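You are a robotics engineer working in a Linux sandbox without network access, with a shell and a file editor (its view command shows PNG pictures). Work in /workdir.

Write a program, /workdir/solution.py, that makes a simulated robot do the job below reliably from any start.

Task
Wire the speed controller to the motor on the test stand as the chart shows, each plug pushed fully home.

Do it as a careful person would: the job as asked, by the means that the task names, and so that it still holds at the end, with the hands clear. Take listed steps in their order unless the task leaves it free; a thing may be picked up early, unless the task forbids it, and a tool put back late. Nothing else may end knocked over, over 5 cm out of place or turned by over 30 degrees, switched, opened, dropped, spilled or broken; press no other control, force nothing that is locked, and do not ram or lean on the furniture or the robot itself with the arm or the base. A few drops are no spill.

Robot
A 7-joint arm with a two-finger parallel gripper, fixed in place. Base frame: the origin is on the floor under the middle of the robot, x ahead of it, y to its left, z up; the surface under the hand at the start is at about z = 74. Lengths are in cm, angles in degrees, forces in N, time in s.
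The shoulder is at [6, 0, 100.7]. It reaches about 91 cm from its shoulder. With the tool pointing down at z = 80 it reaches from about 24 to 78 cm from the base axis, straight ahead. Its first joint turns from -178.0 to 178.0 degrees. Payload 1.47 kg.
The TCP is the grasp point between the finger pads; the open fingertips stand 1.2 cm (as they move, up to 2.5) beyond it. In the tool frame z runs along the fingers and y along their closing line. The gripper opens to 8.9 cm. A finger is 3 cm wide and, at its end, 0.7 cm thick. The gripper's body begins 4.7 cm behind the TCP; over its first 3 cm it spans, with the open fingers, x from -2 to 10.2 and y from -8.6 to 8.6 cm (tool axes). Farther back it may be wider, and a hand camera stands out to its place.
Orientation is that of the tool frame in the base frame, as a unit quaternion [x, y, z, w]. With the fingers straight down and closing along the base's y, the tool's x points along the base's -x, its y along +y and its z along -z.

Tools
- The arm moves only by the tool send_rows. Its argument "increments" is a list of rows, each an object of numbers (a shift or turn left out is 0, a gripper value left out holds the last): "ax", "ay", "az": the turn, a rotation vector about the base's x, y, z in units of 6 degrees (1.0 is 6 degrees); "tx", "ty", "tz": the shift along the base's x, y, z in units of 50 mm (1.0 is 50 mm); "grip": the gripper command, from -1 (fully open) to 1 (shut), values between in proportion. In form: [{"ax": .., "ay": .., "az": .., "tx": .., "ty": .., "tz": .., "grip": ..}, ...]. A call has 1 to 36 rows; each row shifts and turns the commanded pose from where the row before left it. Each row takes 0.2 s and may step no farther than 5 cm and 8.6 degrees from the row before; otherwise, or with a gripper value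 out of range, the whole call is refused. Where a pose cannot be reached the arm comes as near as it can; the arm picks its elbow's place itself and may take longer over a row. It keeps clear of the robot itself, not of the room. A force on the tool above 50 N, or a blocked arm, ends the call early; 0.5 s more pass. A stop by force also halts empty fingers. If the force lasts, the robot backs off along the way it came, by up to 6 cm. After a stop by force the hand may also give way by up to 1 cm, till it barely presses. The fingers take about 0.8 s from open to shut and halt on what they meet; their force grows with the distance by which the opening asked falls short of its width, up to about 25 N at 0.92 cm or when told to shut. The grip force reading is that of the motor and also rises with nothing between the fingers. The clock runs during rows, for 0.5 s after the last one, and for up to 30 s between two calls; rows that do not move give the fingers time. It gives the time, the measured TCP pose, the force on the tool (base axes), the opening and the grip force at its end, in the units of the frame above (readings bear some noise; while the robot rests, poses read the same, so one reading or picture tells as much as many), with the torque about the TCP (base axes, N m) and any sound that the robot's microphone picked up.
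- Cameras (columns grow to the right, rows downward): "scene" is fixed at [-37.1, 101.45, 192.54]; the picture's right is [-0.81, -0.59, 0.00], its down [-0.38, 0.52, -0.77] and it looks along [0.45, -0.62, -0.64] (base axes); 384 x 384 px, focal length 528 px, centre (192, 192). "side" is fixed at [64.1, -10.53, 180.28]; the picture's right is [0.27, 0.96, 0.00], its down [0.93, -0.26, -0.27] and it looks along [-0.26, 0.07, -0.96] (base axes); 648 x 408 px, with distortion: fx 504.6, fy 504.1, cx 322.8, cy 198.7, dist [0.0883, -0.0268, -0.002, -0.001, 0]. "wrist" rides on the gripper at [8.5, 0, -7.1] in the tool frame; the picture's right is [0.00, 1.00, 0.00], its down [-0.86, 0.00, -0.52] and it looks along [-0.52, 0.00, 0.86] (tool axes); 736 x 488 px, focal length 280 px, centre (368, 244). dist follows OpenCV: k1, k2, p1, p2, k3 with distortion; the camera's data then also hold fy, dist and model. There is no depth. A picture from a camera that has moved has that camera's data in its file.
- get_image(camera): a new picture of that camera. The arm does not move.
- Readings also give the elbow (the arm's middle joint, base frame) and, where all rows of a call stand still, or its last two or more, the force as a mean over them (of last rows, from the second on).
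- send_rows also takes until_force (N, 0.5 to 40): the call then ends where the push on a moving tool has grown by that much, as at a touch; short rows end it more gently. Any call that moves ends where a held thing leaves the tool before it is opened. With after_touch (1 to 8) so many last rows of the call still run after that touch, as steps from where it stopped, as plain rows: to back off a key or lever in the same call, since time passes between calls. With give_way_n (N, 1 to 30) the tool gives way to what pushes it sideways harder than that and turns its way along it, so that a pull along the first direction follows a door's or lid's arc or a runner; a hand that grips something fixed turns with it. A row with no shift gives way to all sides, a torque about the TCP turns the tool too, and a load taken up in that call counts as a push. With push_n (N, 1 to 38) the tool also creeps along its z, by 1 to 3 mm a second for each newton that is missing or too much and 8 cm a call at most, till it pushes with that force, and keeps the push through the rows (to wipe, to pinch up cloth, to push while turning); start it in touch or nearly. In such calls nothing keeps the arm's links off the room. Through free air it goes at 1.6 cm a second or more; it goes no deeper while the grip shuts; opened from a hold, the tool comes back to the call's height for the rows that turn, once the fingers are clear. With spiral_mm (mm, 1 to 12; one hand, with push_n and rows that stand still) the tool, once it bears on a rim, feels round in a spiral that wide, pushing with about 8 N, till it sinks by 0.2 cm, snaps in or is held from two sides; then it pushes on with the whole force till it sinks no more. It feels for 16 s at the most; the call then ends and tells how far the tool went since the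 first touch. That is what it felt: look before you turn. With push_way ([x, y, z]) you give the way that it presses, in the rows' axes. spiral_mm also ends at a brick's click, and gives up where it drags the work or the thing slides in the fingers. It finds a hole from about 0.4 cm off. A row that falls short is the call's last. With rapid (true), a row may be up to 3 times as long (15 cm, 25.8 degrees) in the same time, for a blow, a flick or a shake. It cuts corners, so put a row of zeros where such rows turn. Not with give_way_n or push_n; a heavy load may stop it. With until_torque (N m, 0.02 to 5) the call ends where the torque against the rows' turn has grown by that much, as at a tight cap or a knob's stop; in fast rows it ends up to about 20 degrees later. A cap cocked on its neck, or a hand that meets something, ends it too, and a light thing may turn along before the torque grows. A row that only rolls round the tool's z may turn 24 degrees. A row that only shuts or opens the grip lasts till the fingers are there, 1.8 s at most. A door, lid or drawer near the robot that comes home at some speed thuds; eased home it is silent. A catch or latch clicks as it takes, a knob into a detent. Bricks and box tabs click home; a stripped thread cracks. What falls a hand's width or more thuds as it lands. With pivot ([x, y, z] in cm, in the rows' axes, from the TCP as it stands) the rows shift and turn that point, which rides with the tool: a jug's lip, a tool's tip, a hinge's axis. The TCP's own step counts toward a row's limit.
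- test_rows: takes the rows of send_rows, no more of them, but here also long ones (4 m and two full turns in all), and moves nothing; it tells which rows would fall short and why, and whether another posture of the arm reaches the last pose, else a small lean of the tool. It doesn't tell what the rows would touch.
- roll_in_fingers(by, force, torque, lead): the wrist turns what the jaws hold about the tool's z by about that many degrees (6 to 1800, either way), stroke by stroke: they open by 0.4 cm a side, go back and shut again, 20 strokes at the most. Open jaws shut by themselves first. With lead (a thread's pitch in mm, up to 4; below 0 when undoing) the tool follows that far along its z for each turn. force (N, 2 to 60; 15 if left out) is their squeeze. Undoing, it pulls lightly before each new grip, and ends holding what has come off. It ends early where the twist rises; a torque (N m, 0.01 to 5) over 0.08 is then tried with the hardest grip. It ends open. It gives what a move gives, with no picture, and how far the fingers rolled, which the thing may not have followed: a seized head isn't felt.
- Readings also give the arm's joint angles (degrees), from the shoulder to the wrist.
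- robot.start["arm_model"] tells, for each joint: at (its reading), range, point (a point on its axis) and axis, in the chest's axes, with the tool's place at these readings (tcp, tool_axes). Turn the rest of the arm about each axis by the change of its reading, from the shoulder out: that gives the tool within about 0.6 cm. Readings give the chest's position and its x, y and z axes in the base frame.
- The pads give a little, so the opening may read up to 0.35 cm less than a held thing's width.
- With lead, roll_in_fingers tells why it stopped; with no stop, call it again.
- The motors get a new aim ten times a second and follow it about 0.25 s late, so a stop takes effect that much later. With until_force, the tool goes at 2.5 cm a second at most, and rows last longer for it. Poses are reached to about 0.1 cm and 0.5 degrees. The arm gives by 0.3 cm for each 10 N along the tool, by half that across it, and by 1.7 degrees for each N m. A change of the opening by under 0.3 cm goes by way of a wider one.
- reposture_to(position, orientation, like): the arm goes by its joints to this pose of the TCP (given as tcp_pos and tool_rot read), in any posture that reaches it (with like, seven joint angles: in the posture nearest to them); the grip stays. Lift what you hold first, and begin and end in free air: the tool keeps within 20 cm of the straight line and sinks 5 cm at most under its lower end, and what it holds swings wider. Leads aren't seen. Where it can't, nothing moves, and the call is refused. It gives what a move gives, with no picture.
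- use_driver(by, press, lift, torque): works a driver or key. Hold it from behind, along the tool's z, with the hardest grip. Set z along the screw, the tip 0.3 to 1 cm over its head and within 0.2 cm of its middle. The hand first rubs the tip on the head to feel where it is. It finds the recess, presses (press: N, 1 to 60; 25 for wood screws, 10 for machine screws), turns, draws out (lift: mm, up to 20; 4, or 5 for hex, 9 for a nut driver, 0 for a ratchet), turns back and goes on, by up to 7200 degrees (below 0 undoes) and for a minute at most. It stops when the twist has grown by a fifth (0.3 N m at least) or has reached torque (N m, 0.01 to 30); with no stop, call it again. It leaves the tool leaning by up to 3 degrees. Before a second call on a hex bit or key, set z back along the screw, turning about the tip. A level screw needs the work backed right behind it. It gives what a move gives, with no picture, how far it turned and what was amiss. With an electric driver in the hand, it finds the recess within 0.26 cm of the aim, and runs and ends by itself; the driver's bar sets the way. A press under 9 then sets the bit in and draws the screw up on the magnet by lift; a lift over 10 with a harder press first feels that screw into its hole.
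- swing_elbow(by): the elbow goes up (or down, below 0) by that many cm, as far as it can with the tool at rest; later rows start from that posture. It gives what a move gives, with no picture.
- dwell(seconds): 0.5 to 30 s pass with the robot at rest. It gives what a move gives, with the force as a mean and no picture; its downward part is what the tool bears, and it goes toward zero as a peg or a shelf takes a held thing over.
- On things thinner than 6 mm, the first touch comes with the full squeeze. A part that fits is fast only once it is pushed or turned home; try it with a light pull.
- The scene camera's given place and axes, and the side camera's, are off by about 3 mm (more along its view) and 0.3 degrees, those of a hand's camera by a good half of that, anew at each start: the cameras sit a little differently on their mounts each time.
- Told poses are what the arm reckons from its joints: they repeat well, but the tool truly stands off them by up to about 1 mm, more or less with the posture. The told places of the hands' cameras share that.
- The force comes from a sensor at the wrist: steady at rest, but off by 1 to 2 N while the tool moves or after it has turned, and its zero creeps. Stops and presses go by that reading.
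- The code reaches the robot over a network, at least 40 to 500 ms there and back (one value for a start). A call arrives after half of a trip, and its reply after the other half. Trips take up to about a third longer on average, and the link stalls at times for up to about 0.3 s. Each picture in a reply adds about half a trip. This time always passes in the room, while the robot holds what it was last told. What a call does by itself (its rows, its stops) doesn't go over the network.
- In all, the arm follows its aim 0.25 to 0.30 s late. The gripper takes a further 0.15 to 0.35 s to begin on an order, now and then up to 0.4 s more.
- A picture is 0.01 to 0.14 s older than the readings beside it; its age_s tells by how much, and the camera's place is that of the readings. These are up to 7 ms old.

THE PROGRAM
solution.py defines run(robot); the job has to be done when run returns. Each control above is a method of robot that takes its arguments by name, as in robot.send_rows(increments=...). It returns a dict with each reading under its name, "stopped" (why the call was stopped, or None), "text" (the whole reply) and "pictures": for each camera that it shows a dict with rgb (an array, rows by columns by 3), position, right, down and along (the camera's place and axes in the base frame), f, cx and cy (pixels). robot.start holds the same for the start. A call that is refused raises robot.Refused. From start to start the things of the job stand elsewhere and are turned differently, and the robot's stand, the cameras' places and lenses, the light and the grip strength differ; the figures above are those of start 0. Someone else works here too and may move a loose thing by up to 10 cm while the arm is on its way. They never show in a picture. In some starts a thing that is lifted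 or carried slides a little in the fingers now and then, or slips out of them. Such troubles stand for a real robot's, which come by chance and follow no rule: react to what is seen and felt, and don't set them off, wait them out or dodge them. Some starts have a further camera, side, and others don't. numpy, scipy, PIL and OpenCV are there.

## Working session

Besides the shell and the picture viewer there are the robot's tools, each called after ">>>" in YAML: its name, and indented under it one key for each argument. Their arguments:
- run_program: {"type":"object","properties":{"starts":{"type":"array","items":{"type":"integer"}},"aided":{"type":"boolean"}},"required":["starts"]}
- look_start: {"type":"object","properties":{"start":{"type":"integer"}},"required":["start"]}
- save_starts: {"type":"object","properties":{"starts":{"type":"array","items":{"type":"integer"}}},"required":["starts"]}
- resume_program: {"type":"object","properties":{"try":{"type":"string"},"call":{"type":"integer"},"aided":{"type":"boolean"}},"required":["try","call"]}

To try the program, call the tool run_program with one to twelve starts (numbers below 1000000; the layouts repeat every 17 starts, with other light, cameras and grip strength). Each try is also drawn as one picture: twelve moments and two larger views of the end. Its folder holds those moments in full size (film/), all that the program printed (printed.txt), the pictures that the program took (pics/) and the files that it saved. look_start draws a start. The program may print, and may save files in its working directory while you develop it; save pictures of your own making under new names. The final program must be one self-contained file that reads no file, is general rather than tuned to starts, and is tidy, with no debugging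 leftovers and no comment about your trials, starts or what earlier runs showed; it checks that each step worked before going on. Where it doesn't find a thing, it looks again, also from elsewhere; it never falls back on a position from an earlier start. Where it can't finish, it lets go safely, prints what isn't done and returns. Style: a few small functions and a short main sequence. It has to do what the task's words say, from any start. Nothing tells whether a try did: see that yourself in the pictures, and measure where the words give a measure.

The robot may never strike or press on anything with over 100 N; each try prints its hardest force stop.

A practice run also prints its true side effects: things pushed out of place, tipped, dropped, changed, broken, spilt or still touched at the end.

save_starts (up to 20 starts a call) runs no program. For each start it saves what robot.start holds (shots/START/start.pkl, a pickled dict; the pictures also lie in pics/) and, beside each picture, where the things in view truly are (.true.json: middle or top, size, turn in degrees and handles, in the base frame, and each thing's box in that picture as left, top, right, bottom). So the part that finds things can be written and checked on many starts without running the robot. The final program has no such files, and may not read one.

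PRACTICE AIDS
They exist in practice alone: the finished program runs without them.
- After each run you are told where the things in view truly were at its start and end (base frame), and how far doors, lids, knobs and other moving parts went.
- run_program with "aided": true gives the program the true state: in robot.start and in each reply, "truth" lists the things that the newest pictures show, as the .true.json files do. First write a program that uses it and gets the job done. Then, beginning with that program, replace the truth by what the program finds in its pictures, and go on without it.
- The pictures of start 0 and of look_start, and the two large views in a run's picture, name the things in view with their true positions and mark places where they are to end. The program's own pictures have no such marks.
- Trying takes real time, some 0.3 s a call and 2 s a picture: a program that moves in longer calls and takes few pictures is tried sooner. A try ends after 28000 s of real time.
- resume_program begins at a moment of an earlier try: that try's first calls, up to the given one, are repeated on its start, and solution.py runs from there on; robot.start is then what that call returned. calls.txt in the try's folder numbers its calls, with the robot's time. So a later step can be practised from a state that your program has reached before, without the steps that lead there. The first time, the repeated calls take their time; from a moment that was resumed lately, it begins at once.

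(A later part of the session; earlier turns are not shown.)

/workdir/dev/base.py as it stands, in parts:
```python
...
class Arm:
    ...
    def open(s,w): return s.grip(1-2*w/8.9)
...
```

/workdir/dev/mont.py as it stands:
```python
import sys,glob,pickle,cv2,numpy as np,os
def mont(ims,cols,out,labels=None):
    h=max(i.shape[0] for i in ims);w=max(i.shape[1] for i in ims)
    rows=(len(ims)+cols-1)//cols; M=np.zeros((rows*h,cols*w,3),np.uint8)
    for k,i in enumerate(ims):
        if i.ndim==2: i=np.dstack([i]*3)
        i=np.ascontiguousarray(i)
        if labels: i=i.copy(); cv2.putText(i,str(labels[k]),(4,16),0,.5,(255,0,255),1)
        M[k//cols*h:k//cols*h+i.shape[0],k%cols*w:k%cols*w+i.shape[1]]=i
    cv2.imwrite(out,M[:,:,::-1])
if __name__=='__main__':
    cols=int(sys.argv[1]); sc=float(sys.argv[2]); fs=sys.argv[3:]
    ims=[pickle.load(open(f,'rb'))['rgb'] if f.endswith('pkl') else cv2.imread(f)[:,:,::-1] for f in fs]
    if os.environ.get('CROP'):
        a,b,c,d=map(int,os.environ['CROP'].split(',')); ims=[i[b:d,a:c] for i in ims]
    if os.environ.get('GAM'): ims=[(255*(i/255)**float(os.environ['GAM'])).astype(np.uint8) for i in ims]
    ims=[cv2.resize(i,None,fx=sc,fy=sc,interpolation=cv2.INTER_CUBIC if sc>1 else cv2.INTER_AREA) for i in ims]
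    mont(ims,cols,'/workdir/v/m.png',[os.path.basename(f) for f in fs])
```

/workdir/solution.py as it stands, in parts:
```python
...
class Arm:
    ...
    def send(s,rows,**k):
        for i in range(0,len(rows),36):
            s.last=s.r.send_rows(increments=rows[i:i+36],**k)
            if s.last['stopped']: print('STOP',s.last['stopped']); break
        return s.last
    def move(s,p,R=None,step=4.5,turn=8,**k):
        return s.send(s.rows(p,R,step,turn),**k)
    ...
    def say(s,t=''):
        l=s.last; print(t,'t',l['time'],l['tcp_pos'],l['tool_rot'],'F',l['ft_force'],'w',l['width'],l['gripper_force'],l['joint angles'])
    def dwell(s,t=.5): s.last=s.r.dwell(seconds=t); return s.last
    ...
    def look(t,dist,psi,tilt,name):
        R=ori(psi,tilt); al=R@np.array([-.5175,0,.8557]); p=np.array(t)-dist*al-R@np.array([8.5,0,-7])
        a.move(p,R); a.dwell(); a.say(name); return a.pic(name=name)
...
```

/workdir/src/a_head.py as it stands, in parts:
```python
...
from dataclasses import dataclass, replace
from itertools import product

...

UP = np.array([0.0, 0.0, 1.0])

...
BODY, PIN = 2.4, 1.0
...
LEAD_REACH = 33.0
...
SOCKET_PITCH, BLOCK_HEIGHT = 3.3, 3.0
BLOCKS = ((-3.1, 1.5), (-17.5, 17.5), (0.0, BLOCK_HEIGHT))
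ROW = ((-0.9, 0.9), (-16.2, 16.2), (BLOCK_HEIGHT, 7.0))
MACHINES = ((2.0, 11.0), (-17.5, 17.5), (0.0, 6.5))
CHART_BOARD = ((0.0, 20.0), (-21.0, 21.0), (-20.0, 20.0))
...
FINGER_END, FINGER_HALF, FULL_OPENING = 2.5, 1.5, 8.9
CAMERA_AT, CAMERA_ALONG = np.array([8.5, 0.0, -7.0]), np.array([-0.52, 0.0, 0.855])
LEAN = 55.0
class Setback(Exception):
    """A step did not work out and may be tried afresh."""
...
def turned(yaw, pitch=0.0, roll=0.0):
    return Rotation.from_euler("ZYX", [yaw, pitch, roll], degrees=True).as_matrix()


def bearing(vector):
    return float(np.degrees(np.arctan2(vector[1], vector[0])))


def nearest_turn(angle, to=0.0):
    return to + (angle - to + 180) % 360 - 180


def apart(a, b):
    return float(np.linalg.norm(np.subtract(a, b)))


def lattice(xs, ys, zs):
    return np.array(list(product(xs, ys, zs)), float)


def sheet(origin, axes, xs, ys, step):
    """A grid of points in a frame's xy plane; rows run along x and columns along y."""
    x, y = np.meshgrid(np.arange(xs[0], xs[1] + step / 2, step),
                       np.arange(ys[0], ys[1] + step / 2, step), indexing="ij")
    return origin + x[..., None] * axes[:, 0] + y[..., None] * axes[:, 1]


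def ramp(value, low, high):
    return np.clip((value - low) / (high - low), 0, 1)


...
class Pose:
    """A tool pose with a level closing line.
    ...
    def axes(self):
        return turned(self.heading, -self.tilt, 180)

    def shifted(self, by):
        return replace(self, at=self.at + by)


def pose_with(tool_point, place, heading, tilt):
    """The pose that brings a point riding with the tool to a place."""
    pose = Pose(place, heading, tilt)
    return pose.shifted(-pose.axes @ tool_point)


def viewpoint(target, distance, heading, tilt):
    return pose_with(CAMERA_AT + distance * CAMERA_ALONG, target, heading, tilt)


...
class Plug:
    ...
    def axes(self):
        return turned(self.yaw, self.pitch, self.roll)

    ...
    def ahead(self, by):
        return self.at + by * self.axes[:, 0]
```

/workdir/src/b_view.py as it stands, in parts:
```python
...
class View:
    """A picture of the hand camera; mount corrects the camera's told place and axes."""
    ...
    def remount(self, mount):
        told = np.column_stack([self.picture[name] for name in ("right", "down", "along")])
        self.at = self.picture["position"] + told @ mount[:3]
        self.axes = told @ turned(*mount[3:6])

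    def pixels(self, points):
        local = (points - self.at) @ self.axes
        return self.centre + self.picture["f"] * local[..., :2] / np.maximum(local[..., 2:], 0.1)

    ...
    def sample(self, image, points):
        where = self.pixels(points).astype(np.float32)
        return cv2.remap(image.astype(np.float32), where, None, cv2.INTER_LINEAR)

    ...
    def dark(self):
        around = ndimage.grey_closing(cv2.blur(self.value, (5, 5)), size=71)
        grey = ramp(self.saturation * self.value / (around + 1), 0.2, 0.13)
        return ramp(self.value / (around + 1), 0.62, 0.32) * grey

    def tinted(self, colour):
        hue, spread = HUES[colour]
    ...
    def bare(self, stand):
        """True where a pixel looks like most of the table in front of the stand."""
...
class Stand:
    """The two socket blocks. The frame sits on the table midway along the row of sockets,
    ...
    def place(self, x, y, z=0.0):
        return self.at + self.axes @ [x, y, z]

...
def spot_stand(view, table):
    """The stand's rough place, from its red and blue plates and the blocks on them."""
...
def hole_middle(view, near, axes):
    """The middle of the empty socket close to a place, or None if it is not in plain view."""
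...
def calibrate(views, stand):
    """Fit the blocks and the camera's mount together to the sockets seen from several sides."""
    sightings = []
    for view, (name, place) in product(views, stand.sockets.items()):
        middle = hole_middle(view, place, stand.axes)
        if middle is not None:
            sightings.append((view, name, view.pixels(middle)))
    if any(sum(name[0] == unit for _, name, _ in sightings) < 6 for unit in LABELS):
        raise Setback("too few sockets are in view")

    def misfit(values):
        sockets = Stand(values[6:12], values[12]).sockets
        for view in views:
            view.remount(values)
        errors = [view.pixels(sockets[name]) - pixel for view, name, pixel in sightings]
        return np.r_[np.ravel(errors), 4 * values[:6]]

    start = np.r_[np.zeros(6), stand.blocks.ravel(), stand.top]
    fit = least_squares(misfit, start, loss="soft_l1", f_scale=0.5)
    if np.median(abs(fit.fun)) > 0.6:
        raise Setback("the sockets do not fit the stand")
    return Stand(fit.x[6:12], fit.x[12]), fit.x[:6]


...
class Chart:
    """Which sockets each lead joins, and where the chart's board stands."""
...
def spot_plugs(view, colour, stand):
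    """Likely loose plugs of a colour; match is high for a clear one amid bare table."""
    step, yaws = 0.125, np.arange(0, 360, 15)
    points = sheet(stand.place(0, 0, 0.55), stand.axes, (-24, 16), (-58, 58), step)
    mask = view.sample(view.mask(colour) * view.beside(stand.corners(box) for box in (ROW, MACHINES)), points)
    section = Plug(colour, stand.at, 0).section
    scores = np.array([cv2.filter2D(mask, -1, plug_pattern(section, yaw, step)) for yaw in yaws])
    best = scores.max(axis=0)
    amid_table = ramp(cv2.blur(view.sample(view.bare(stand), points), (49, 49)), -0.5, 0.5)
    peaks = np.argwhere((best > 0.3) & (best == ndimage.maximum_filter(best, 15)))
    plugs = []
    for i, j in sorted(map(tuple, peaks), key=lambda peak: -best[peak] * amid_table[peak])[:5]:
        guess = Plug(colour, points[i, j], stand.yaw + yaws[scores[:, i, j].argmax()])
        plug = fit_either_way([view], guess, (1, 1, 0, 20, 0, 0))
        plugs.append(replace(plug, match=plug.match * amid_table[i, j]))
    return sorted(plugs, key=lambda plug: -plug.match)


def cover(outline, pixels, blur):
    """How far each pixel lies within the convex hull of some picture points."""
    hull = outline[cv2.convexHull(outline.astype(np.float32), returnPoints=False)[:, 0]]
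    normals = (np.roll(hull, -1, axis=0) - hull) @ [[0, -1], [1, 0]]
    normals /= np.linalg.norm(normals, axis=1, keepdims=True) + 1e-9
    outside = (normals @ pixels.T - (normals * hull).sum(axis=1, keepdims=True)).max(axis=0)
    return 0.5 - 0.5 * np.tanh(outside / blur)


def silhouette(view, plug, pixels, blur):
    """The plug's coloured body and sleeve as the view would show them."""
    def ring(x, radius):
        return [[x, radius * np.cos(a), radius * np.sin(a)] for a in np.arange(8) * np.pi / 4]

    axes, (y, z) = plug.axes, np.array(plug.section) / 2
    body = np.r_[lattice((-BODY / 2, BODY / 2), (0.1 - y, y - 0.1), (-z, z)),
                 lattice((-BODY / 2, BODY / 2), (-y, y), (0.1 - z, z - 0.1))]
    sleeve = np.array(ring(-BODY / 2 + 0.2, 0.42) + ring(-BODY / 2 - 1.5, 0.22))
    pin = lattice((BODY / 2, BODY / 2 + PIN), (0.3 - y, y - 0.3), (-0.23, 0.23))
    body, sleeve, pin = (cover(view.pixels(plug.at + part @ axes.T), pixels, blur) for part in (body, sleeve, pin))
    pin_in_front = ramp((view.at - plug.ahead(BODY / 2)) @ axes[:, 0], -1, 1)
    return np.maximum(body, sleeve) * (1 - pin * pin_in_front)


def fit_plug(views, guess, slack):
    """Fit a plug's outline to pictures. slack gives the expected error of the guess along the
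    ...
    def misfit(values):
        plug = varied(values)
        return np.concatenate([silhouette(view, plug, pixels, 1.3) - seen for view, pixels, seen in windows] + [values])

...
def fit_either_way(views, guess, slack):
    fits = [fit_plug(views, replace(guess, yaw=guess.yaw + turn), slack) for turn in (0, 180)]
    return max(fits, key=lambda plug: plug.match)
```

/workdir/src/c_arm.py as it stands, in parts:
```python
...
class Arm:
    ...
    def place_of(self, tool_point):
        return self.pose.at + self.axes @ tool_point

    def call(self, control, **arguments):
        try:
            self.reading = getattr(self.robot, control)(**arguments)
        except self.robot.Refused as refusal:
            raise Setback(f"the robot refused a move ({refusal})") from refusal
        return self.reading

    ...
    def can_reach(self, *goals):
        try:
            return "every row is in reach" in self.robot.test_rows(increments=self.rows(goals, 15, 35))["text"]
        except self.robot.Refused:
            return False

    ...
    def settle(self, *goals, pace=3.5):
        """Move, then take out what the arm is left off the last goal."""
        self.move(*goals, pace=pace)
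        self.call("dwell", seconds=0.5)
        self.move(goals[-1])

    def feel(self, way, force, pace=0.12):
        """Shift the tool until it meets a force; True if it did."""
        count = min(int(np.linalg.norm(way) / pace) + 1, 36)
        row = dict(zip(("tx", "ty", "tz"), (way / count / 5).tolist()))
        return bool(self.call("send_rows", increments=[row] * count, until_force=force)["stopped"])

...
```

View /workdir/v/m.png

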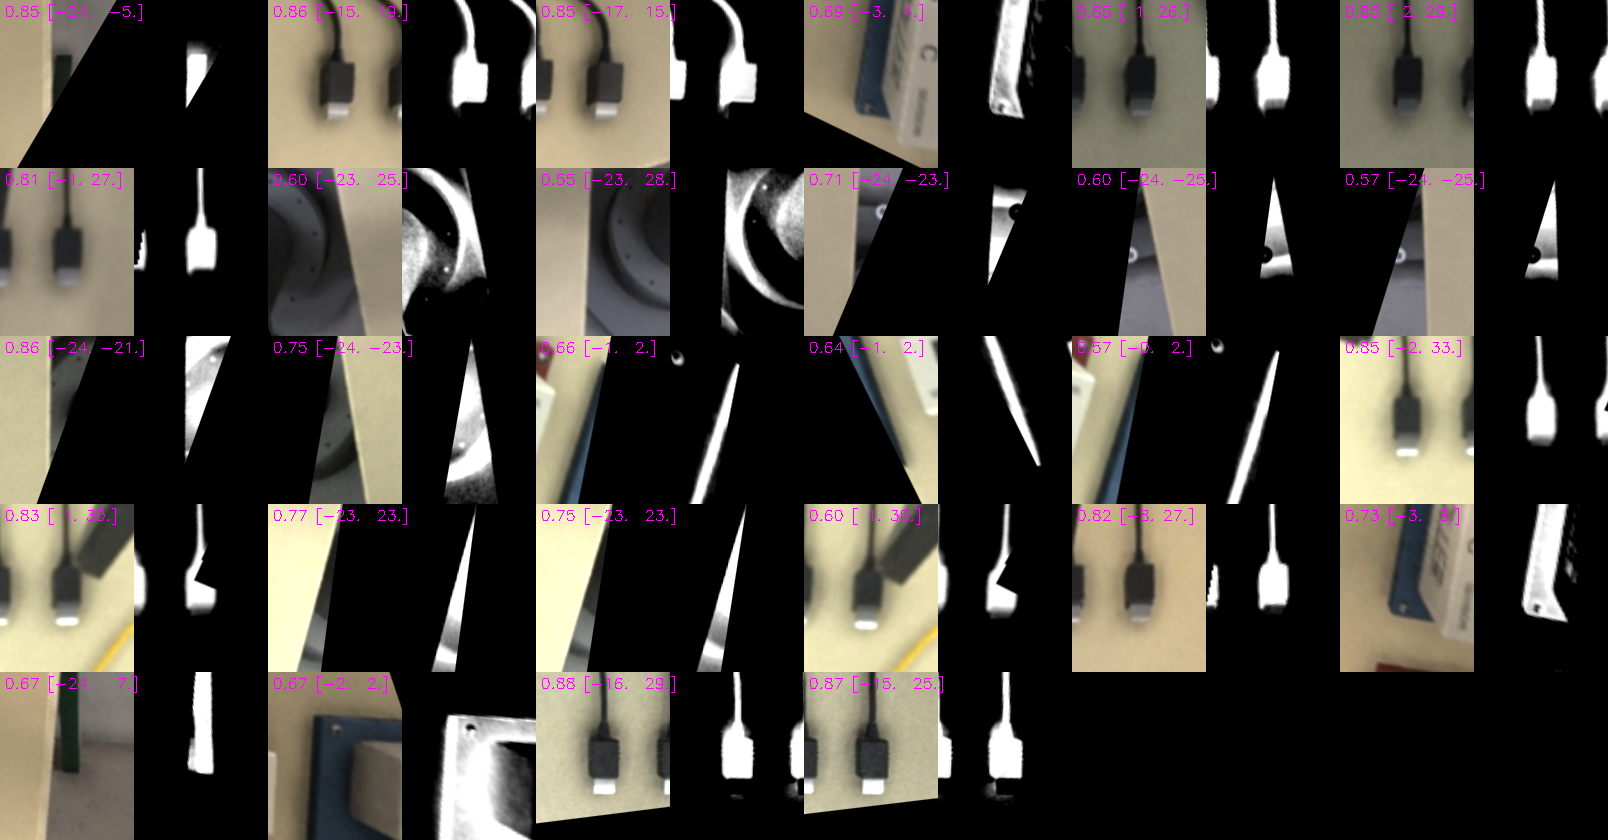

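```bash
cd /workdir && cat > /tmp/c.py <<'E'
import sys,time,pickle,glob; sys.path.insert(0,'dev')
from mont import mont
exec(open('src/a_head.py').read()+open('src/b_view.py').read())
np.set_printoptions(precision=2,suppress=True,linewidth=200)
def V(f,m=np.zeros(6)):
    P=pickle.load(open(f,'rb')); return View(P,P['tcp'],P['R'],P['width'],m)
for d in sorted(glob.glob('runs/004*')):
    st=spot_stand(V(d+'/p000_over.pkl'),74)
    views=[V(f) for f in sorted(glob.glob(d+'/p*cal.pkl'))]
    S=[(v,n,v.pixels(h)) for v in views for n,p in st.sockets.items() for h in [hole_middle(v,p,st.axes)] if h is not None]
    f0=views[0].picture['f']; print(d,f0,views[0].centre,[k for k in views[0].picture if k in('dist','fy','model')])
    for wf,wk in((1e3,1e3),(1,1e3),(1e3,8)):
        def mis(x):
            so=Stand(x[6:12],x[12]).sockets
            for i,v in enumerate(views): v.remount(x); v.picture['f']=f0*(1+x[13]/100); v.at=v.at+x[14+3*i:17+3*i]
            return np.r_[np.ravel([v.pixels(so[n])-p for v,n,p in S]),2*x[:6],wf*x[13],wk*x[14:]]
        r=least_squares(mis,np.r_[np.zeros(6),st.blocks.ravel(),77,0,np.zeros(15)])
        print('  ',r.x[:14],'rms %.2f'%np.sqrt(np.mean(r.fun[:2*len(S)]**2)), r.x[14:] if wk<10 else '')
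E
python3 /tmp/c.py; python3 -c "
import pickle
for i in range(17):
    s=pickle.load(open(f'/workdir/shots/{i}/start.pkl','rb')); P=s['pictures']['wrist']; print(i,{k:v for k,v in P.items() if k not in ('rgb','position','right','down','along')})"
```

```text
runs/004_start11 279.5 [367.5 243.5] []
   [  0.05   0.01  -0.16  -0.07   0.11   0.16  51.19 -23.95   0.23  51.08  -2.99   0.19  76.95   0.  ] rms 0.15 
   [  0.05   0.01  -0.19  -0.07   0.11   0.15  51.19 -23.95   0.22  51.09  -2.99   0.18  76.95   0.16] rms 0.14 
   [  0.06  -0.03  -0.18   0.03   0.08   0.08  51.17 -23.97   0.11  51.11  -2.97   0.12  76.92  -0.  ] rms 0.04 [-0.01 -0.03 -0.02  0.01  0.03 -0.   -0.    0.01  0.01  0.   -0.    0.01 -0.   -0.01  0.  ]
runs/004_start12 279.5 [367.5 243.5] []
   [  0.01   0.04   0.25  -0.     0.1    0.1   61.16 -19.     0.14  61.1    1.97   0.12  76.99   0.  ] rms 0.13 
   [  0.01   0.03   0.18   0.01   0.09   0.06  61.16 -18.99   0.14  61.1    1.97   0.11  76.99   0.35] rms 0.12 
   [  0.01   0.03   0.17   0.06   0.09  -0.01  61.14 -19.01   0.05  61.1    1.98   0.07  77.04   0.  ] rms 0.04 [ 0.02 -0.02 -0.   -0.01  0.01 -0.    0.01  0.02  0.   -0.01 -0.01 -0.    0.   -0.    0.  ]
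runs/004_start14 279.5 [367.5 243.5] []
   [ -0.13   0.    -0.02   0.02   0.1    0.01  46.14 -18.99   0.22  46.07   1.98   0.18  76.92   0.  ] rms 0.11 
   [ -0.13   0.    -0.03   0.02   0.1    0.    46.14 -18.99   0.22  46.07   1.98   0.17  76.92   0.05] rms 0.11 
   [ -0.1    0.01  -0.06   0.04   0.02  -0.01  46.14 -19.     0.15  46.08   1.99   0.13  76.93  -0.  ] rms 0.04 [-0.01 -0.02  0.01  0.    0.01 -0.02 -0.01  0.    0.    0.    0.01 -0.01  0.01 -0.01  0.01]
runs/004_start2 279.5 [367.5 243.5] []
   [ -0.16   0.07  -0.07   0.04  -0.02  -0.05  46.13 -13.98  -0.02  46.14   7.05   0.01  77.03  -0.  ] rms 0.11 
   [ -0.16   0.07  -0.06   0.04  -0.02  -0.04  46.13 -13.98  -0.01  46.14   7.05   0.02  77.03  -0.06] rms 0.11 
   [ -0.16   0.06  -0.02  -0.01  -0.02  -0.02  46.13 -13.96   0.03  46.12   7.04   0.04  77.01  -0.  ] rms 0.03 [-0.01  0.02  0.    0.   -0.02 -0.    0.01  0.   -0.   -0.    0.01  0.   -0.   -0.01 -0.  ]
runs/004_start5 279.5 [367.5 243.5] []
   [-0.06  0.39 -0.08 -0.67 -0.29  0.51 61.09 -8.89  0.52 60.85 12.04  0.44 77.01  0.  ] rms 0.40 
   [-0.05  0.38 -0.15 -0.66 -0.3   0.47 61.09 -8.89  0.52 60.85 12.04  0.43 77.02  0.33] rms 0.40 
   [-0.12  0.13 -0.11 -0.39 -0.14  0.07 60.98 -8.91  0.22 60.87 12.1   0.25 76.89  0.  ] rms 0.10 [-0.01 -0.05 -0.1   0.01  0.06  0.03  0.03 -0.03  0.02 -0.04  0.01  0.03  0.02  0.    0.01]
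runs/004_start8 279.5 [367.5 243.5] []
   [-0.07  0.05  0.12 -0.08 -0.1  -0.07 46.03 -9.01 -0.1  46.05 11.99 -0.08 76.92  0.  ] rms 0.08 
   [-0.07  0.05  0.12 -0.08 -0.1  -0.07 46.03 -9.01 -0.1  46.05 11.99 -0.08 76.92  0.02] rms 0.08 
   [-0.08  0.07  0.1  -0.07 -0.08 -0.03 46.03 -9.01 -0.1  46.05 11.99 -0.09 76.93  0.  ] rms 0.04 [ 0.01 -0.01  0.   -0.   -0.    0.01 -0.01 -0.   -0.    0.    0.    0.    0.01  0.01 -0.01]
0 {'f': 279.5, 'cx': 368.0, 'cy': 244.0, 'age_s': 0.033}
1 {'f': 279.5, 'cx': 368.0, 'cy': 244.0, 'age_s': 0.053}
2 {'f': 279.5, 'cx': 368.0, 'cy': 244.0, 'age_s': 0.023}
3 {'f': 279.5, 'cx': 368.0, 'cy': 244.0, 'age_s': 0.128}
4 {'f': 279.5, 'cx': 368.0, 'cy': 244.0, 'age_s': 0.032}
5 {'f': 279.5, 'cx': 368.0, 'cy': 244.0, 'age_s': 0.04}
6 {'f': 279.5, 'cx': 368.0, 'cy': 244.0, 'age_s': 0.046}
7 {'f': 279.5, 'cx': 368.0, 'cy': 244.0, 'age_s': 0.018}
8 {'f': 279.5, 'cx': 368.0, 'cy': 244.0, 'age_s': 0.089}
9 {'f': 279.5, 'cx': 368.0, 'cy': 244.0, 'age_s': 0.088}
10 {'f': 279.5, 'cx': 368.0, 'cy': 244.0, 'age_s': 0.038}
11 {'f': 279.5, 'cx': 368.0, 'cy': 244.0, 'age_s': 0.101}
12 {'f': 279.5, 'cx': 368.0, 'cy': 244.0, 'age_s': 0.087}
13 {'f': 279.5, 'cx': 368.0, 'cy': 244.0, 'age_s': 0.041}
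14 {'f': 279.5, 'cx': 368.0, 'cy': 244.0, 'age_s': 0.025}
15 {'f': 279.5, 'cx': 368.0, 'cy': 244.0, 'age_s': 0.036}
16 {'f': 279.5, 'cx': 368.0, 'cy': 244.0, 'age_s': 0.021}
```

```bash
cd /workdir && python3 - <<'E'
s=open('src/b_view.py').read()
s=s.replace('''        grey = ramp(self.saturation * self.value / (around + 1), 0.2, 0.13)
        return ramp(self.value / (around + 1), 0.62, 0.32) * grey
''','''        grey = ramp(self.saturation * self.value / (around + 1), 0.2, 0.13)
        plates = ramp(cv2.blur(self.saturation * (abs(self.hue - 70) > 50), (3, 3)), 0.24, 0.36)
        return ramp(self.value / (around + 1), 0.62, 0.32) * grey * (1 - plates)
''')
s=s.replace('''        for view in views:
            view.remount(values)
''','''        for view, arm_error in zip(views, values[13:].reshape(-1, 3)):
            view.remount(values)
            view.at += arm_error
''')
s=s.replace("4 * values[:6]]","3 * values[:6], 8 * values[13:]]").replace("stand.blocks.ravel(), stand.top]","stand.blocks.ravel(), stand.top, np.zeros(3 * len(views))]")
s=s.replace("(-24, 16), (-58, 58)","(-21.5, 16), (-58, 58)")
s=s.replace('''def silhouette(view, plug, pixels, blur):
    """The plug's coloured body and sleeve as the view would show them."""''','''def silhouette(plug, view, pixels, seen):
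    """The plug as its colour's mask would show it; the metal pin may count in or not."""''')
s=s.replace("cover(view.pixels(plug.at + part @ axes.T), pixels, blur)","cover(view.pixels(plug.at + part @ axes.T), pixels)")
s=s.replace("def cover(outline, pixels, blur):","def cover(outline, pixels, blur=1.3):")
s=s.replace('''    return np.maximum(body, sleeve) * (1 - pin * pin_in_front)
''','''    plastic = np.maximum(body, sleeve) * (1 - pin * pin_in_front)
    metal = np.minimum(pin, 1 - plastic)
    return plastic + metal * np.clip(metal @ (seen - plastic) / (metal @ metal + 1), 0, plug.colour == "black")
''')
s=s.replace("silhouette(view, plug, pixels, 1.3)","silhouette(plug, view, pixels, seen)")
open('src/b_view.py','w').write(s)
E
cat > src/d_plan.py <<'E'
# ---------------------------------------------------------------- planning

HAND = np.concatenate([
    lattice((-1.5, 0, 1.5), (-2.1, 2.1), (2.4, 1, -1)),
    lattice((-0.9, 0.9), (-2.7, 2.7), (1.8, 0)),
    lattice((-1.8, 1.8), (-4.5, -1.5, 1.5, 4.5), (-2.5, -5)),
    lattice((-3.8, 3.8), (-6.5, -4, -2, 0, 2, 4, 6.5), (-7, -10, -13, -16)),
    lattice((-5.8,), (-1.7, 0, 1.7), (-7.7, -10, -12.5)),
    lattice((7, 10.2), (-4.5, -1.5, 1.5, 4.5), (-6, -9.5)),
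    lattice((-6, 0, 6), (-6, 0, 6), (-20, -26, -32)),
])
FRONT_CORNER, REAR_CORNER = np.array([[FINGER_HALF, 0, FINGER_END], [-FINGER_HALF, 0, FINGER_END]])


def distance_to_box(points, box):
    low, high = np.transpose(box)
    return np.maximum(low - points, points - high).max(axis=1).min()


def leaning_grip(plug, side):
    """The grip from which a plug can be stood upright; it leaves the body's front edge free."""
    pose = Pose(plug.at, nearest_turn(plug.yaw, 90 * side), LEAN - plug.pitch)
    along, _, over = turned(plug.yaw, plug.pitch).T
    return pose.shifted((BODY / 2 - 0.25 - along @ pose.axes @ FRONT_CORNER) * along
                        + (0.1 - plug.height / 2 - over @ pose.axes @ REAR_CORNER) * over)


def upright_grip(plug, heading):
    """A grip from above whose fingertips stay over leads lying beside the plug."""
    return Pose(plug.ahead(0.2) + (FINGER_END - 0.15) * UP, heading, 0)


@dataclass
class Hold:
    """Where a held plug's tip is in tool axes, and the tool's tilt that lays the plug level."""
    plug: Plug
    tip: np.ndarray
    lean: float

    @classmethod
    def of(cls, plug, arm):
        return cls(plug, (plug.ahead(BODY / 2 + PIN) - arm.pose.at) @ arm.axes, arm.pose.tilt + plug.pitch)

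    def upright_at(self, place, heading):
        return pose_with(self.tip, place, heading, self.lean - 90)

    def carried(self, arm):
        plug = replace(self.plug, at=arm.place_of(self.tip), yaw=arm.pose.heading, pitch=self.lean - arm.pose.tilt)
        return replace(plug, at=plug.ahead(-BODY / 2 - PIN))


class Job:
    def __init__(self, robot):
        self.arm = Arm(robot)
        self.stand = self.chart = None
        self.seated = set()

    # ------------------------------------------------------------ the bench

    def find_stand(self):
        arm = self.arm
        arm.grip(FULL_OPENING)
        for x, y in ((40, -8), (46, 10), (36, -22), (50, -10), (36, 22)):
            try:
                arm.fly(Pose(np.array([x, y, TABLE + 34.0]), np.copysign(170, y), 0))
                rough = spot_stand(arm.look(), TABLE)
                if rough:
                    self.stand, arm.mount = calibrate(self.views_of(rough), rough)
                    return
            except Setback as setback:
                note(setback)
        raise Setback("the test stand was not found")

    def views_of(self, stand):
        side, views = np.copysign(1, stand.at[1]), []
        self.arm.fly(Pose(stand.place(-6, 6 * side, 32), 165 * side, 0))
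        for y, heading, tilt in ((6, 170, -20), (0, 165, 12), (8, 90, 0), (0, 0, 18)):
            self.arm.move(viewpoint(stand.place(0, y * side, BLOCK_HEIGHT), 25, stand.yaw + heading * side, tilt))
            views.append(self.arm.look())
        return views

    def read_chart(self):
        side = np.copysign(1, self.stand.at[1])
        for x, ys in ((-2, (10, -2)), (0, (16, 4)), (-4, (4, -8))):
            try:
                self.arm.fly(Pose(self.stand.place(x, ys[0] * side, 34), 170 * side, -20))
                views = []
                for y in ys:
                    self.arm.move(Pose(self.stand.place(x, y * side, 34), self.stand.yaw + 175 * side, -30))
                    views.append(self.arm.look())
                self.chart = Chart(views, self.stand)
                return
            except Setback as setback:
                note(setback)
        raise Setback("the chart could not be read")

    def clearance(self, pose):
        """How far the hand keeps from the stand, the plugs in it and the chart."""
        points = pose.at + HAND @ pose.axes.T
        local = self.stand.local(points)
        return min(distance_to_box(local, BLOCKS), distance_to_box(local, MACHINES),
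                   distance_to_box(local, ROW), 26 - local[:, 0].max(),
                   distance_to_box((points - self.chart.at) @ self.chart.axes, CHART_BOARD) - 3)

    def sockets_of(self, colour):
        return list(self.chart.wiring[colour].items())

    def anchor(self, colour):
        """Where the lead is plugged in already, if it is."""
        return next((self.stand.sockets[name] for name in self.sockets_of(colour) if name in self.seated), None)

    # ------------------------------------------------------------ finding a plug

    def survey(self, x, y):
        self.arm.grip(FULL_OPENING)
        self.arm.fly(pose_with(CAMERA_AT, self.stand.place(x, y, 38), self.stand.yaw, 18))
        return self.arm.look()

    def examine(self, guess, side):
        """Look closely at a likely plug from two places."""
        arm = self.arm
        facing = bearing(guess.at)
        heading = facing + np.clip(nearest_turn(guess.yaw, 90 * side) - facing, -140, 140)
        tilt = float(np.interp(np.hypot(*guess.at[:2]), (55, 75), (12, -15))) * -np.cos(np.radians(heading - facing))
        middle = viewpoint(guess.at, 21, heading, tilt)
        poses = [middle.shifted(by * middle.axes[:, 1]) for by in (-5, 5)]
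        while min(map(self.clearance, poses)) < 3 and poses[0].at[2] < self.stand.table + 22:
            poses = [pose.shifted(UP) for pose in poses]
        arm.fly(Pose(np.r_[middle.at[:2] * min(1, 52 / np.hypot(*middle.at[:2])), self.stand.table + 27], heading, 0))
        views = []
        for pose in poses:
            arm.move(pose)
            views.append(arm.look())
        return fit_either_way(views, guess, (1, 1, 0.3, 20, 4, 0)), views

    def find_plug(self, colour):
        spots = [(-11, 22), (-11, -22), (-14, 0), (-2, 34), (-2, -34)]
        for x, y in sorted(spots[:2], key=lambda spot: spot[1] * self.sides.get(colour, 0), reverse=True) + spots[2:]:
            overview = self.survey(x, y)
            guesses = spot_plugs(overview, colour, self.stand)
            note("guesses", [(g.at, g.yaw, g.match) for g in guesses])
            clear = [guess for guess in guesses if guess.match > 0.7]
            clear.sort(key=lambda guess: -abs(self.stand.local(guess.at)[1]))
            for guess in clear + [guess for guess in guesses if 0.55 < guess.match <= 0.7]:
                side = self.sides[colour] = np.copysign(1, self.stand.local(guess.at)[1])
                plug, views = self.examine(guess, side)
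                note("examined", plug)
                if plug.match > 0.62:
                    return plug, side, [overview] + views
        raise Setback(f"no loose {colour} plug was found")

    def bare_share(self, views, spots, xs, ys):
        """For each spot, how much of a patch round it shows bare table in some picture."""
        points = np.array([sheet(np.r_[spot.at[:2], self.stand.table], turned(spot.yaw), xs, ys, 0.2).reshape(-1, 3)
                           for spot in spots])
        return np.max([view.sample(view.bare(self.stand), points) for view in views], axis=0).mean(axis=1)

    def lies_well(self, plug, side, views):
        grip, flank = leaning_grip(plug, side), plug.width / 2
        room = min(self.bare_share(views[1:], [plug], (-2.2, 1.0), ys)[0]
                   for ys in ((flank + 0.3, flank + 1.5), (-flank - 1.5, -flank - 0.3)))
        note("lies", room, self.clearance(grip))
        return (room > 0.93 and abs(plug.pitch) < 12 and plug.at[2] < self.stand.table + 1.2
                and self.clearance(grip) > 0.8 and self.arm.can_reach(grip.shifted(5 * UP), grip))

    # ------------------------------------------------------------ moving a plug to a free spot

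    def free_spots(self, plug, side, overview):
        """Places where the plug would lie well, those that disturb its lead least first."""
        stand, anchor = self.stand, self.anchor(plug.colour)
        spots = [replace(plug, at=stand.place(x, y * side, plug.height / 2), yaw=stand.yaw + yaw * side, pitch=0)
                 for x, y, yaw in product(range(-17, -4, 3), range(-12, 40, 3), range(60, 211, 15))]
        if anchor is not None:
            spots = [spot for spot in spots if 16 < apart(spot.at, anchor) < LEAD_REACH - 3
                     and abs(nearest_turn(spot.yaw - bearing(spot.at - anchor))) < 60]
        shares = self.bare_share([overview], spots, (-3.5, 3.5), (-3, 3))
        costs = [apart(spot.ahead(-12), plug.ahead(-12)) + 0.5 * apart(spot.at, plug.at) + 200 * (1 - share)
                 for spot, share in zip(spots, shares)]
        for index in np.argsort(costs):
            grips = [leaning_grip(replace(spots[index], yaw=spots[index].yaw + turn), side) for turn in (-15, 0, 15)]
            if min(map(self.clearance, grips)) > 2 and all(20 < wrist_reach(grip) < 57 for grip in grips):
                yield spots[index], grips

    def relay(self, plug, side, views):
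        arm = self.arm
        for spot, grips in islice(self.free_spots(plug, side, views[0]), 25):
            turn = nearest_turn(spot.yaw - plug.yaw)
            heading = nearest_turn(spot.yaw, 90 * side) - turn
            if not arm.can_reach(grips[1].shifted(8 * UP), *grips):
                continue
            for heading in (heading, heading - 180 * side):
                take, leave = upright_grip(plug, heading), upright_grip(spot, heading + turn)
                if self.clearance(take) > 0 and arm.can_reach(take.shifted(10 * UP), take, leave.shifted(10 * UP), leave):
                    note("relay", spot, heading)
                    arm.move(take.shifted(10 * UP))
                    arm.grip(plug.width + 1.4)
                    arm.settle(take.shifted(2 * UP))
                    arm.feel(-2 * UP, 3)
                    self.close_on(plug)
                    arm.move(take.shifted(10 * UP), leave.shifted(10 * UP), leave.shifted(1.5 * UP), pace=2)
                    arm.feel(-1.5 * UP, 3)
                    arm.grip(plug.width + 1.4)
                    arm.move(leave.shifted(8 * UP))
                    arm.grip(FULL_OPENING)
                    return spot
        raise Setback(f"no way was found to move the {plug.colour} plug")

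    def close_on(self, plug):
        self.arm.grip(0)
        self.check_grip(plug)

    def check_grip(self, plug):
        if abs(self.arm.opening - plug.width + 0.03) > 0.2:
            raise Setback(f"the {plug.colour} plug is not in the fingers")

    # ------------------------------------------------------------ plugging in

    def pick(self, plug, side):
        arm = self.arm
        grip = leaning_grip(plug, side)
        arm.move(replace(grip, tilt=30).shifted(9 * UP), grip.shifted(4 * UP))
        plug = fit_plug([arm.look()], plug, (0.5, 0.5, 0, 10, 0, 0))
        note("hover", plug)
        if plug.match < 0.6:
            raise Setback(f"the {plug.colour} plug has moved")
        grip = leaning_grip(plug, side)
        arm.grip(plug.width + 1.4)
        arm.settle(grip.shifted(1.5 * UP))
        if arm.feel(-1.9 * UP, 2):
            arm.move(arm.pose.shifted(0.05 * UP))
        note("touch", arm.pose.at - grip.at)
        if arm.pose.at[2] > grip.at[2] + 0.45:
            raise Setback("the fingers came down on something")
        self.close_on(plug)
        hold = Hold.of(plug, arm)
        hold.tip[1] = 0
        arm.move(arm.pose.shifted(10 * UP), pace=2)
        return hold

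    def plugging_heading(self, hold, socket, side):
        if hold.plug.colour == "black" and not hold.plug.on_edge:
            return self.stand.yaw + 90 * side
        return self.stand.yaw + side * float(np.interp(side * bearing(socket), (-35, -10), (155, 180)))

    def plug_in(self, hold, name, side):
        arm, socket = self.arm, self.stand.sockets[name]
        heading = self.plugging_heading(hold, socket, side)
        front = -self.stand.axes[:, 0]
        arm.move(pose_with(hold.tip, socket + 12 * front + 6 * UP, heading, 10), pace=2)
        self.check_grip(hold.plug)
        held = fit_plug([arm.look()], hold.carried(arm), (0.5, 0.1, 0, 0, 0, 0))
        note("in hand", hold.tip, Hold.of(held, arm).tip, held.match)
        above = hold.upright_at(socket + 1.2 * UP, heading)
        arm.settle(above.shifted(3 * front + 3 * UP), above, pace=1.5)
        self.check_grip(hold.plug)
        hole = hole_middle(arm.look(), socket, self.stand.axes)
        note("hole", None if hole is None else hole - socket, "carried", hold.carried(arm).ahead(0.5))
        arm.feel(-2.4 * UP, 3, 0.1)
        note("touch", arm.place_of(hold.tip) - socket, "snap" in arm.reading["text"])
        arm.call("send_rows", increments=[{}] * 10, push_n=15, spiral_mm=5, push_way=[0, 0, -1])
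        snapped = "snap" in arm.reading["text"]
        note("pushed", arm.place_of(hold.tip) - socket, snapped, arm.reading["stopped"], list(arm.reading))
        arm.look()
        if not snapped:
            arm.move(above.shifted(3 * UP), pace=1)
            raise Setback(f"the {hold.plug.colour} plug did not snap in")
        self.seated.add(name)
        arm.grip(hold.plug.width + 0.8)
        away = arm.pose.shifted(-5 * arm.axes[:, 2])
        arm.move(away, pace=1)
        arm.move(replace(away, tilt=0).shifted(7 * front + 4 * UP), pace=2)

    def let_go(self):
        """Lay what the fingers hold on the table in front of the stand, and lift the hand."""
        arm = self.arm
        if arm.opening > 0.2 and arm.reading["gripper_force"] > 5:
            x, y, z = self.stand.local(arm.pose.at)
            if z > 4:
                low = Pose(self.stand.place(min(x, -14), y, 5.5), arm.pose.heading, 20)
                arm.move(low.shifted(max(z - 5.5, 5) * UP), low, pace=2)
                arm.feel(-2.5 * UP, 2)
            arm.grip(arm.opening + 1.2)
        arm.move(arm.pose.shifted(6 * UP), pace=2)

    def connect_end(self, colour):
        plug, side, views = self.find_plug(colour)
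        for _ in range(3):
            if plug.match < 0.62:
                break
            if self.lies_well(plug, side, views):
                free = [name for name in self.sockets_of(colour) if name not in self.seated]
                name = min(free, key=lambda name: apart(self.stand.sockets[name], plug.at))
                flat = fit_plug(views[1:], replace(plug, at=np.r_[plug.at[:2], self.stand.table + plug.height / 2], pitch=0), (1, 1, 0, 20, 0, 0))
                return self.plug_in(self.pick(flat, side), name, side)
            plug, views[1:] = self.examine(self.relay(plug, side, views), side)
            note("examined", plug)
        raise Setback(f"the {colour} plug does not lie well")


def wrist_reach(pose):
    return apart(pose.at - 24.7 * pose.axes[:, 2], (6, 0, 100.7))


def run(robot):
    job = Job(robot)
    job.sides = {"black": 1, "yellow": 1, "blue": -1, "orange": -1}
    job.find_stand()
    job.read_chart()
    note(job.stand.blocks, job.stand.top, job.arm.mount, job.chart.wiring, job.chart.at, job.chart.axes[:, 0])
    for colour in ("black", "blue", "yellow", "orange"):
        for attempt in range(4):
            if set(job.sockets_of(colour)) <= job.seated:
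                break
            try:
                note("=====", colour, attempt)
                job.connect_end(colour)
            except Setback as setback:
                note("SETBACK", setback)
                try:
                    job.let_go()
                except Setback as setback:
                    note("SETBACK2", setback)
    job.survey(-8, 0)
    print(len(job.seated), "seated")
E
sed -i 's/^from itertools import product/from itertools import islice, product/; s/^UP = np.array(\[0.0, 0.0, 1.0\])/UP = np.array([0.0, 0.0, 1.0])\nTABLE = 74.0/' src/a_head.py
cat > dev/wrap.py <<'E'


# ======== development wrapper
import pickle as _pk, traceback as _tb
np.set_printoptions(precision=2, suppress=True, linewidth=250, legacy="1.25")
_S = dict(n=0, pic=0, t=0, last=None, sb=[])
import re as _re
def note(*a):
    s = " ".join(str(x) for x in a).replace("array", "").replace("\n", " ")
    s = _re.sub(r"(\d\.\d\d)\d+", r"\1", s)
    if s.startswith("SETBACK"): _S["sb"].append(f"c{_S['n']} " + s[8:70])
    with open("log.txt", "a") as f: f.write(f"[c{_S['n']} p{_S['pic']-1} t{_S['t']:.0f}] {s}\n")
class _Spy:
    def __init__(s, r): s._r = r; s.start = r.start; s.Refused = r.Refused; _S["last"] = r.start
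    def __getattr__(s, name):
        def f(**k):
            try: out = getattr(s._r, name)(**k)
            except s._r.Refused as e:
                open("moves.txt", "a").write(f"c{_S['n']} {name} REFUSED {e}\n"); raise
            _S["n"] += 1
            if name == "get_image":
                P = dict(out["pictures"][k["camera"]]); l = _S["last"]
                P.update(tcp=np.array(l["tcp_pos"]), R=Rotation.from_quat(l["tool_rot"]).as_matrix(), width=l["width"], truth=out.get("truth"), q=l["joint angles"], call=_S["n"])
                P["png"] = cv2.imencode(".png", P.pop("rgb"))[1]
                _pk.dump(P, open(f"p{_S['pic']:03d}.pkl", "wb")); _S["pic"] += 1
                near = [(t["centre"], t["yaw"], t["tilt"]) for t in out.get("truth") or [] if "plug" in t["name"] and apart(t["centre"][:2], l["tcp_pos"][:2]) < 7]
                open("moves.txt", "a").write(f"c{_S['n']} pic {_S['pic']-1} {near}\n")
            elif name == "test_rows":
                open("moves.txt", "a").write(f"c{_S['n']} test {out['text'][:200]!r}\n")
            else:
                _S["last"] = out; _S["t"] = out["time"]
                heard = _re.findall("heard.*", out["text"])
                kk = {a: b for a, b in k.items() if a not in ("increments", "position", "orientation", "like")}
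                open("moves.txt", "a").write(f"c{_S['n']} {name} {len(k.get('increments', []))} {kk} t{out['time']} {out['tcp_pos']} F{out['ft_force']} w{out['width']} q{[round(x) for x in out['joint angles']]} {heard or ''} {out['stopped'] or ''}\n")
                if heard and "snap" not in heard[0]: note("HEARD", heard)
            return out
        return f
_run = run
def run(robot):
    try: _run(_Spy(robot))
    except Exception: note(_tb.format_exc()); print(_tb.format_exc()[-600:])
    print("t", _S["t"], "pics", _S["pic"], _S["sb"])
E
cat > dev/build.sh <<'E'
#!/bin/bash
cd /workdir; cat src/*.py > solution.py; [ "$1" = final ] || cat dev/wrap.py >> solution.py; python3 -c "import solution" && wc -l solution.py
E
chmod +x dev/build.sh; dev/build.sh; df -h /workdir | tail -1; sed -i "s/ims=\[pickle.load(open(f,'rb'))\['rgb'\]/ims=[ld(f)['rgb']/; s/^def mont/def ld(f):\n    P=pickle.load(open(f,'rb'))\n    if 'png' in P: P['rgb']=cv2.imdecode(P['png'],1)\n    return P\ndef mont/" dev/mont.py
```

```text
912 solution.py
/dev/vda        252G  1.7G   80G   3% /
```

>>> run_program:
  starts: [0,1,3,5]
  aided: true

```text
start 0: the program ran to its end; ended at 1000 s after 665 calls; force stops 0; side effects: none; picture: runs/005_start0/film.png
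truly, at the start (base frame, cm): motor lead middle [41.4, -27.1, 74.3]; bullet plug middle [29.6, -24.8, 74.5], turned -91.0 degrees; bullet plug middle [29.5, -29.0, 74.5], turned -91.0 degrees; motor lead middle [43.6, 29.4, 74.3]; bullet plug middle [33.1, 35.5, 74.5], turned -112.0 degrees; bullet plug middle [31.9, 31.4, 74.5], turned -112.0 degrees; motor lead middle [54.1, -36.4, 74.3]; bullet plug middle [43.2, -41.4, 74.5], turned -55.0 degrees; bullet plug middle [45.6, -44.8, 74.5], turned -55.0 degrees; sensor lead middle [44.3, 19.8, 74.3]; sensor plug middle [32.6, 18.6, 74.5], turned -74.0 degrees; sensor plug middle [33.5, 14.5, 74.5], turned -72.0 degrees
truly, at the end (base frame, cm): motor lead middle [49.9, -19.5, 77.9]; bullet plug middle [37.8, -24.5, 74.8], turned -73.0 degrees; bullet plug middle [46.1, -12.3, 77.7], turned -90.0 degrees; motor lead middle [52.2, 11.7, 77.7]; bullet plug middle [46.0, 8.7, 77.8], turned -89.0 degrees; bullet plug middle [41.8, 18.9, 74.8], turned -125.0 degrees; motor lead middle [42.7, -32.7, 74.3]; bullet plug middle [39.8, -44.0, 74.5], turned -6.0 degrees; bullet plug middle [37.7, -43.0, 74.6], turned -32.0 degrees; sensor lead middle [51.9, -5.3, 84.4]; sensor plug middle [46.1, 2.1, 77.8], turned 179.0 degrees; sensor plug middle [46.1, -8.9, 77.8], turned 180.0 degrees
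4 seated
t 1000.3 pics 124 ['c84 the black plug is not in the fingers', 'c107 the black plug is not in the fingers', 'c243 the blue plug does not lie well', 'c265 the blue plug is not in the fingers', 'c288 the blue plug is not in the fingers', 'c363 the yellow plug does not lie well', 'c385 the yellow plug is not in the fingers', 'c408 the yellow plug is not in the fingers', 'c444 the orange plug does not lie well', 'c521 no loose orange plug was found', 'c590 no loose orange plug was found', 'c659 no loose orange plug was found']

start 1: the program ran to its end; ended at 503 s after 346 calls; force stops 0; side effects: none; picture: runs/005_start1/film.png
truly, at the start (base frame, cm): motor lead middle [43.3, -17.8, 76.9]; bullet plug middle [32.3, -17.3, 74.5], turned -81.0 degrees; bullet plug middle [33.0, -21.5, 74.6], turned -81.0 degrees; motor lead middle [50.7, 34.0, 74.3]; bullet plug middle [41.7, 41.8, 74.5], turned -121.0 degrees; bullet plug middle [39.6, 38.2, 74.5], turned -121.0 degrees; motor lead middle [47.0, -35.8, 74.3]; bullet plug middle [35.1, -35.7, 74.5], turned -80.0 degrees; bullet plug middle [35.8, -39.8, 74.5], turned -80.0 degrees; sensor lead middle [53.7, 18.9, 74.3]; sensor plug middle [43.9, 25.7, 74.5], turned -114.0 degrees; sensor plug middle [42.2, 21.9, 74.5], turned -114.0 degrees; wiring chart middle [65.0, -11.3, 87.3], turned -89.0 degrees
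truly, at the end (base frame, cm): motor lead middle [43.3, -17.8, 76.9]; bullet plug middle [32.3, -17.3, 74.5], turned -81.0 degrees; bullet plug middle [33.0, -21.5, 74.6], turned -81.0 degrees; motor lead middle [48.0, 11.3, 77.9]; bullet plug middle [41.1, 8.7, 77.7], turned -90.0 degrees; bullet plug middle [38.2, 18.9, 74.8], turned -128.0 degrees; motor lead middle [47.0, -35.8, 74.3]; bullet plug middle [35.1, -35.7, 74.5], turned -80.0 degrees; bullet plug middle [35.8, -39.8, 74.5], turned -80.0 degrees; sensor lead middle [43.9, -3.6, 77.2]; sensor plug middle [41.1, 2.1, 77.8], turned -179.0 degrees; sensor plug middle [35.3, 4.8, 74.6], turned -153.0 degrees; wiring chart middle [65.0, -11.3, 87.3], turned -89.0 degrees
2 seated
t 502.8 pics 50 ['c106 no way was found to move the black plug', 'c128 no way was found to move the black plug', 'c150 no way was found to move the black plug', 'c153 the robot refused a move (it found no way there; nothing moved', 'c155 the robot refused a move (it found no way there; nothing moved', 'c157 the robot refused a move (it found no way there; nothing moved', 'c159 the robot refused a move (it found no way there; nothing moved', 'c254 the yellow plug does not lie well', 'c289 the yellow plug does not lie well', 'c324 the yellow plug does not lie well', 'c327 the robot refused a move (it found no way there; nothing moved', 'c329 the robot refused a move (it found no way there; nothing moved', 'c331 the robot refused a move (it found no way there; nothing moved', 'c333 the robot refused a move (it found no way there; nothing moved', 'c334  the arm fell short']

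start 3: the program ran to its end; ended at 815 s after 494 calls; force stops 0; side effects: none; picture: runs/005_start3/film.png
truly, at the start (base frame, cm): motor lead middle [38.2, -43.3, 74.3]; bullet plug middle [27.8, -37.2, 74.5], turned -84.0 degrees; bullet plug middle [28.3, -41.4, 74.5], turned -84.0 degrees; motor lead middle [56.8, 28.5, 74.3]; bullet plug middle [44.8, 29.4, 74.5], turned -84.0 degrees; bullet plug middle [45.3, 25.2, 74.5], turned -84.0 degrees; motor lead middle [43.4, -51.8, 74.3]; bullet plug middle [33.2, -45.4, 74.6], turned -112.0 degrees; bullet plug middle [31.7, -49.3, 74.5], turned -112.0 degrees; sensor lead middle [41.4, 1.6, 74.3]; sensor plug middle [31.4, 0.2, 74.5], turned -100.0 degrees; sensor plug middle [30.7, -3.9, 74.5], turned -100.0 degrees; wiring chart middle [73.1, -20.5, 87.3], turned -104.0 degrees
truly, at the end (base frame, cm): motor lead middle [44.1, -16.9, 80.2]; bullet plug middle [46.0, -3.1, 77.8], turned -91.0 degrees; bullet plug middle [46.1, -27.3, 77.7], turned -90.0 degrees; motor lead middle [45.0, 22.2, 74.4]; bullet plug middle [34.8, 17.0, 75.6], turned -57.0 degrees; bullet plug middle [33.9, 18.5, 74.5], turned -81.0 degrees; motor lead middle [37.1, -24.8, 75.6]; bullet plug middle [31.5, -34.0, 74.8], turned -16.0 degrees; bullet plug middle [32.1, -36.2, 74.7], turned -27.0 degrees; sensor lead middle [52.6, -18.2, 81.8]; sensor plug middle [46.1, -12.9, 77.8], turned -180.0 degrees; sensor plug middle [46.0, -24.0, 77.8], turned -177.0 degrees
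4 seated
t 815.0 pics 92 ['c170 stopped in row 6: the held thing left the tool; the commanded ', 'c283 the yellow plug does not lie well', 'c302 the robot refused a move (it found no way there; nothing moved', 'c320 the robot refused a move (it found no way there; nothing moved', 'c338 the robot refused a move (it found no way there; nothing moved', 'c372 the orange plug does not lie well', 'c407 the robot refused a move (it found no way there; nothing moved', 'c449 the robot refused a move (it found no way there; nothing moved', 'c483 the robot refused a move (it found no way there; nothing moved']

start 5: the program ran to its end; ended at 1179 s after 696 calls; force stops 1, the hardest at 50 N; side effects: none; picture: runs/005_start5/film.png
truly, at the start (base frame, cm): motor lead middle [57.5, -32.9, 74.3]; bullet plug middle [47.2, -26.6, 74.5], turned -111.0 degrees; bullet plug middle [45.7, -30.5, 74.5], turned -111.0 degrees; motor lead middle [56.5, 37.5, 74.3]; bullet plug middle [44.6, 38.4, 74.5], turned -85.0 degrees; bullet plug middle [45.0, 34.3, 74.5], turned -85.0 degrees; motor lead middle [66.8, -39.8, 74.4]; bullet plug middle [56.9, -33.0, 74.6], turned -114.0 degrees; bullet plug middle [55.2, -36.9, 74.5], turned -114.0 degrees; sensor lead middle [63.7, 31.3, 74.3]; sensor plug middle [51.8, 32.2, 74.5], turned -84.0 degrees; sensor plug middle [52.2, 28.0, 74.5], turned -84.0 degrees
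truly, at the end (base frame, cm): motor lead middle [61.9, -16.1, 77.5]; bullet plug middle [61.1, -7.4, 77.7], turned -90.0 degrees; bullet plug middle [47.2, -18.9, 74.8], turned -78.0 degrees; motor lead middle [47.0, 25.4, 74.9]; bullet plug middle [53.6, 35.0, 74.5], turned 152.0 degrees; bullet plug middle [55.8, 32.7, 74.6], turned 119.0 degrees; motor lead middle [58.8, -3.0, 78.2]; bullet plug middle [50.6, 9.6, 74.6], turned 8.0 degrees; bullet plug middle [61.1, -13.9, 77.8], turned -90.0 degrees; sensor lead middle [49.0, 13.1, 74.3]; sensor plug middle [44.4, 23.7, 74.6], turned -159.0 degrees; sensor plug middle [46.4, 24.4, 74.5], turned -173.0 degrees
2 seated
t 1179.0 pics 112 ['c59 the black plug does not lie well', 'c81 the black plug is not in the fingers', 'c125 the black plug is not in the fingers', 'c228 no loose black plug was found', 'c263 the blue plug does not lie well', 'c298 the blue plug does not lie well', 'c372 the blue plug does not lie well', 'c452 the yellow plug does not lie well', 'c496 the yellow plug is not in the fingers', 'c518 the yellow plug is not in the fingers', 'c540 the yellow plug is not in the fingers', 'c575 the orange plug does not lie well', 'c649 the orange plug does not lie well', 'c687 the orange plug did not snap in']
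```

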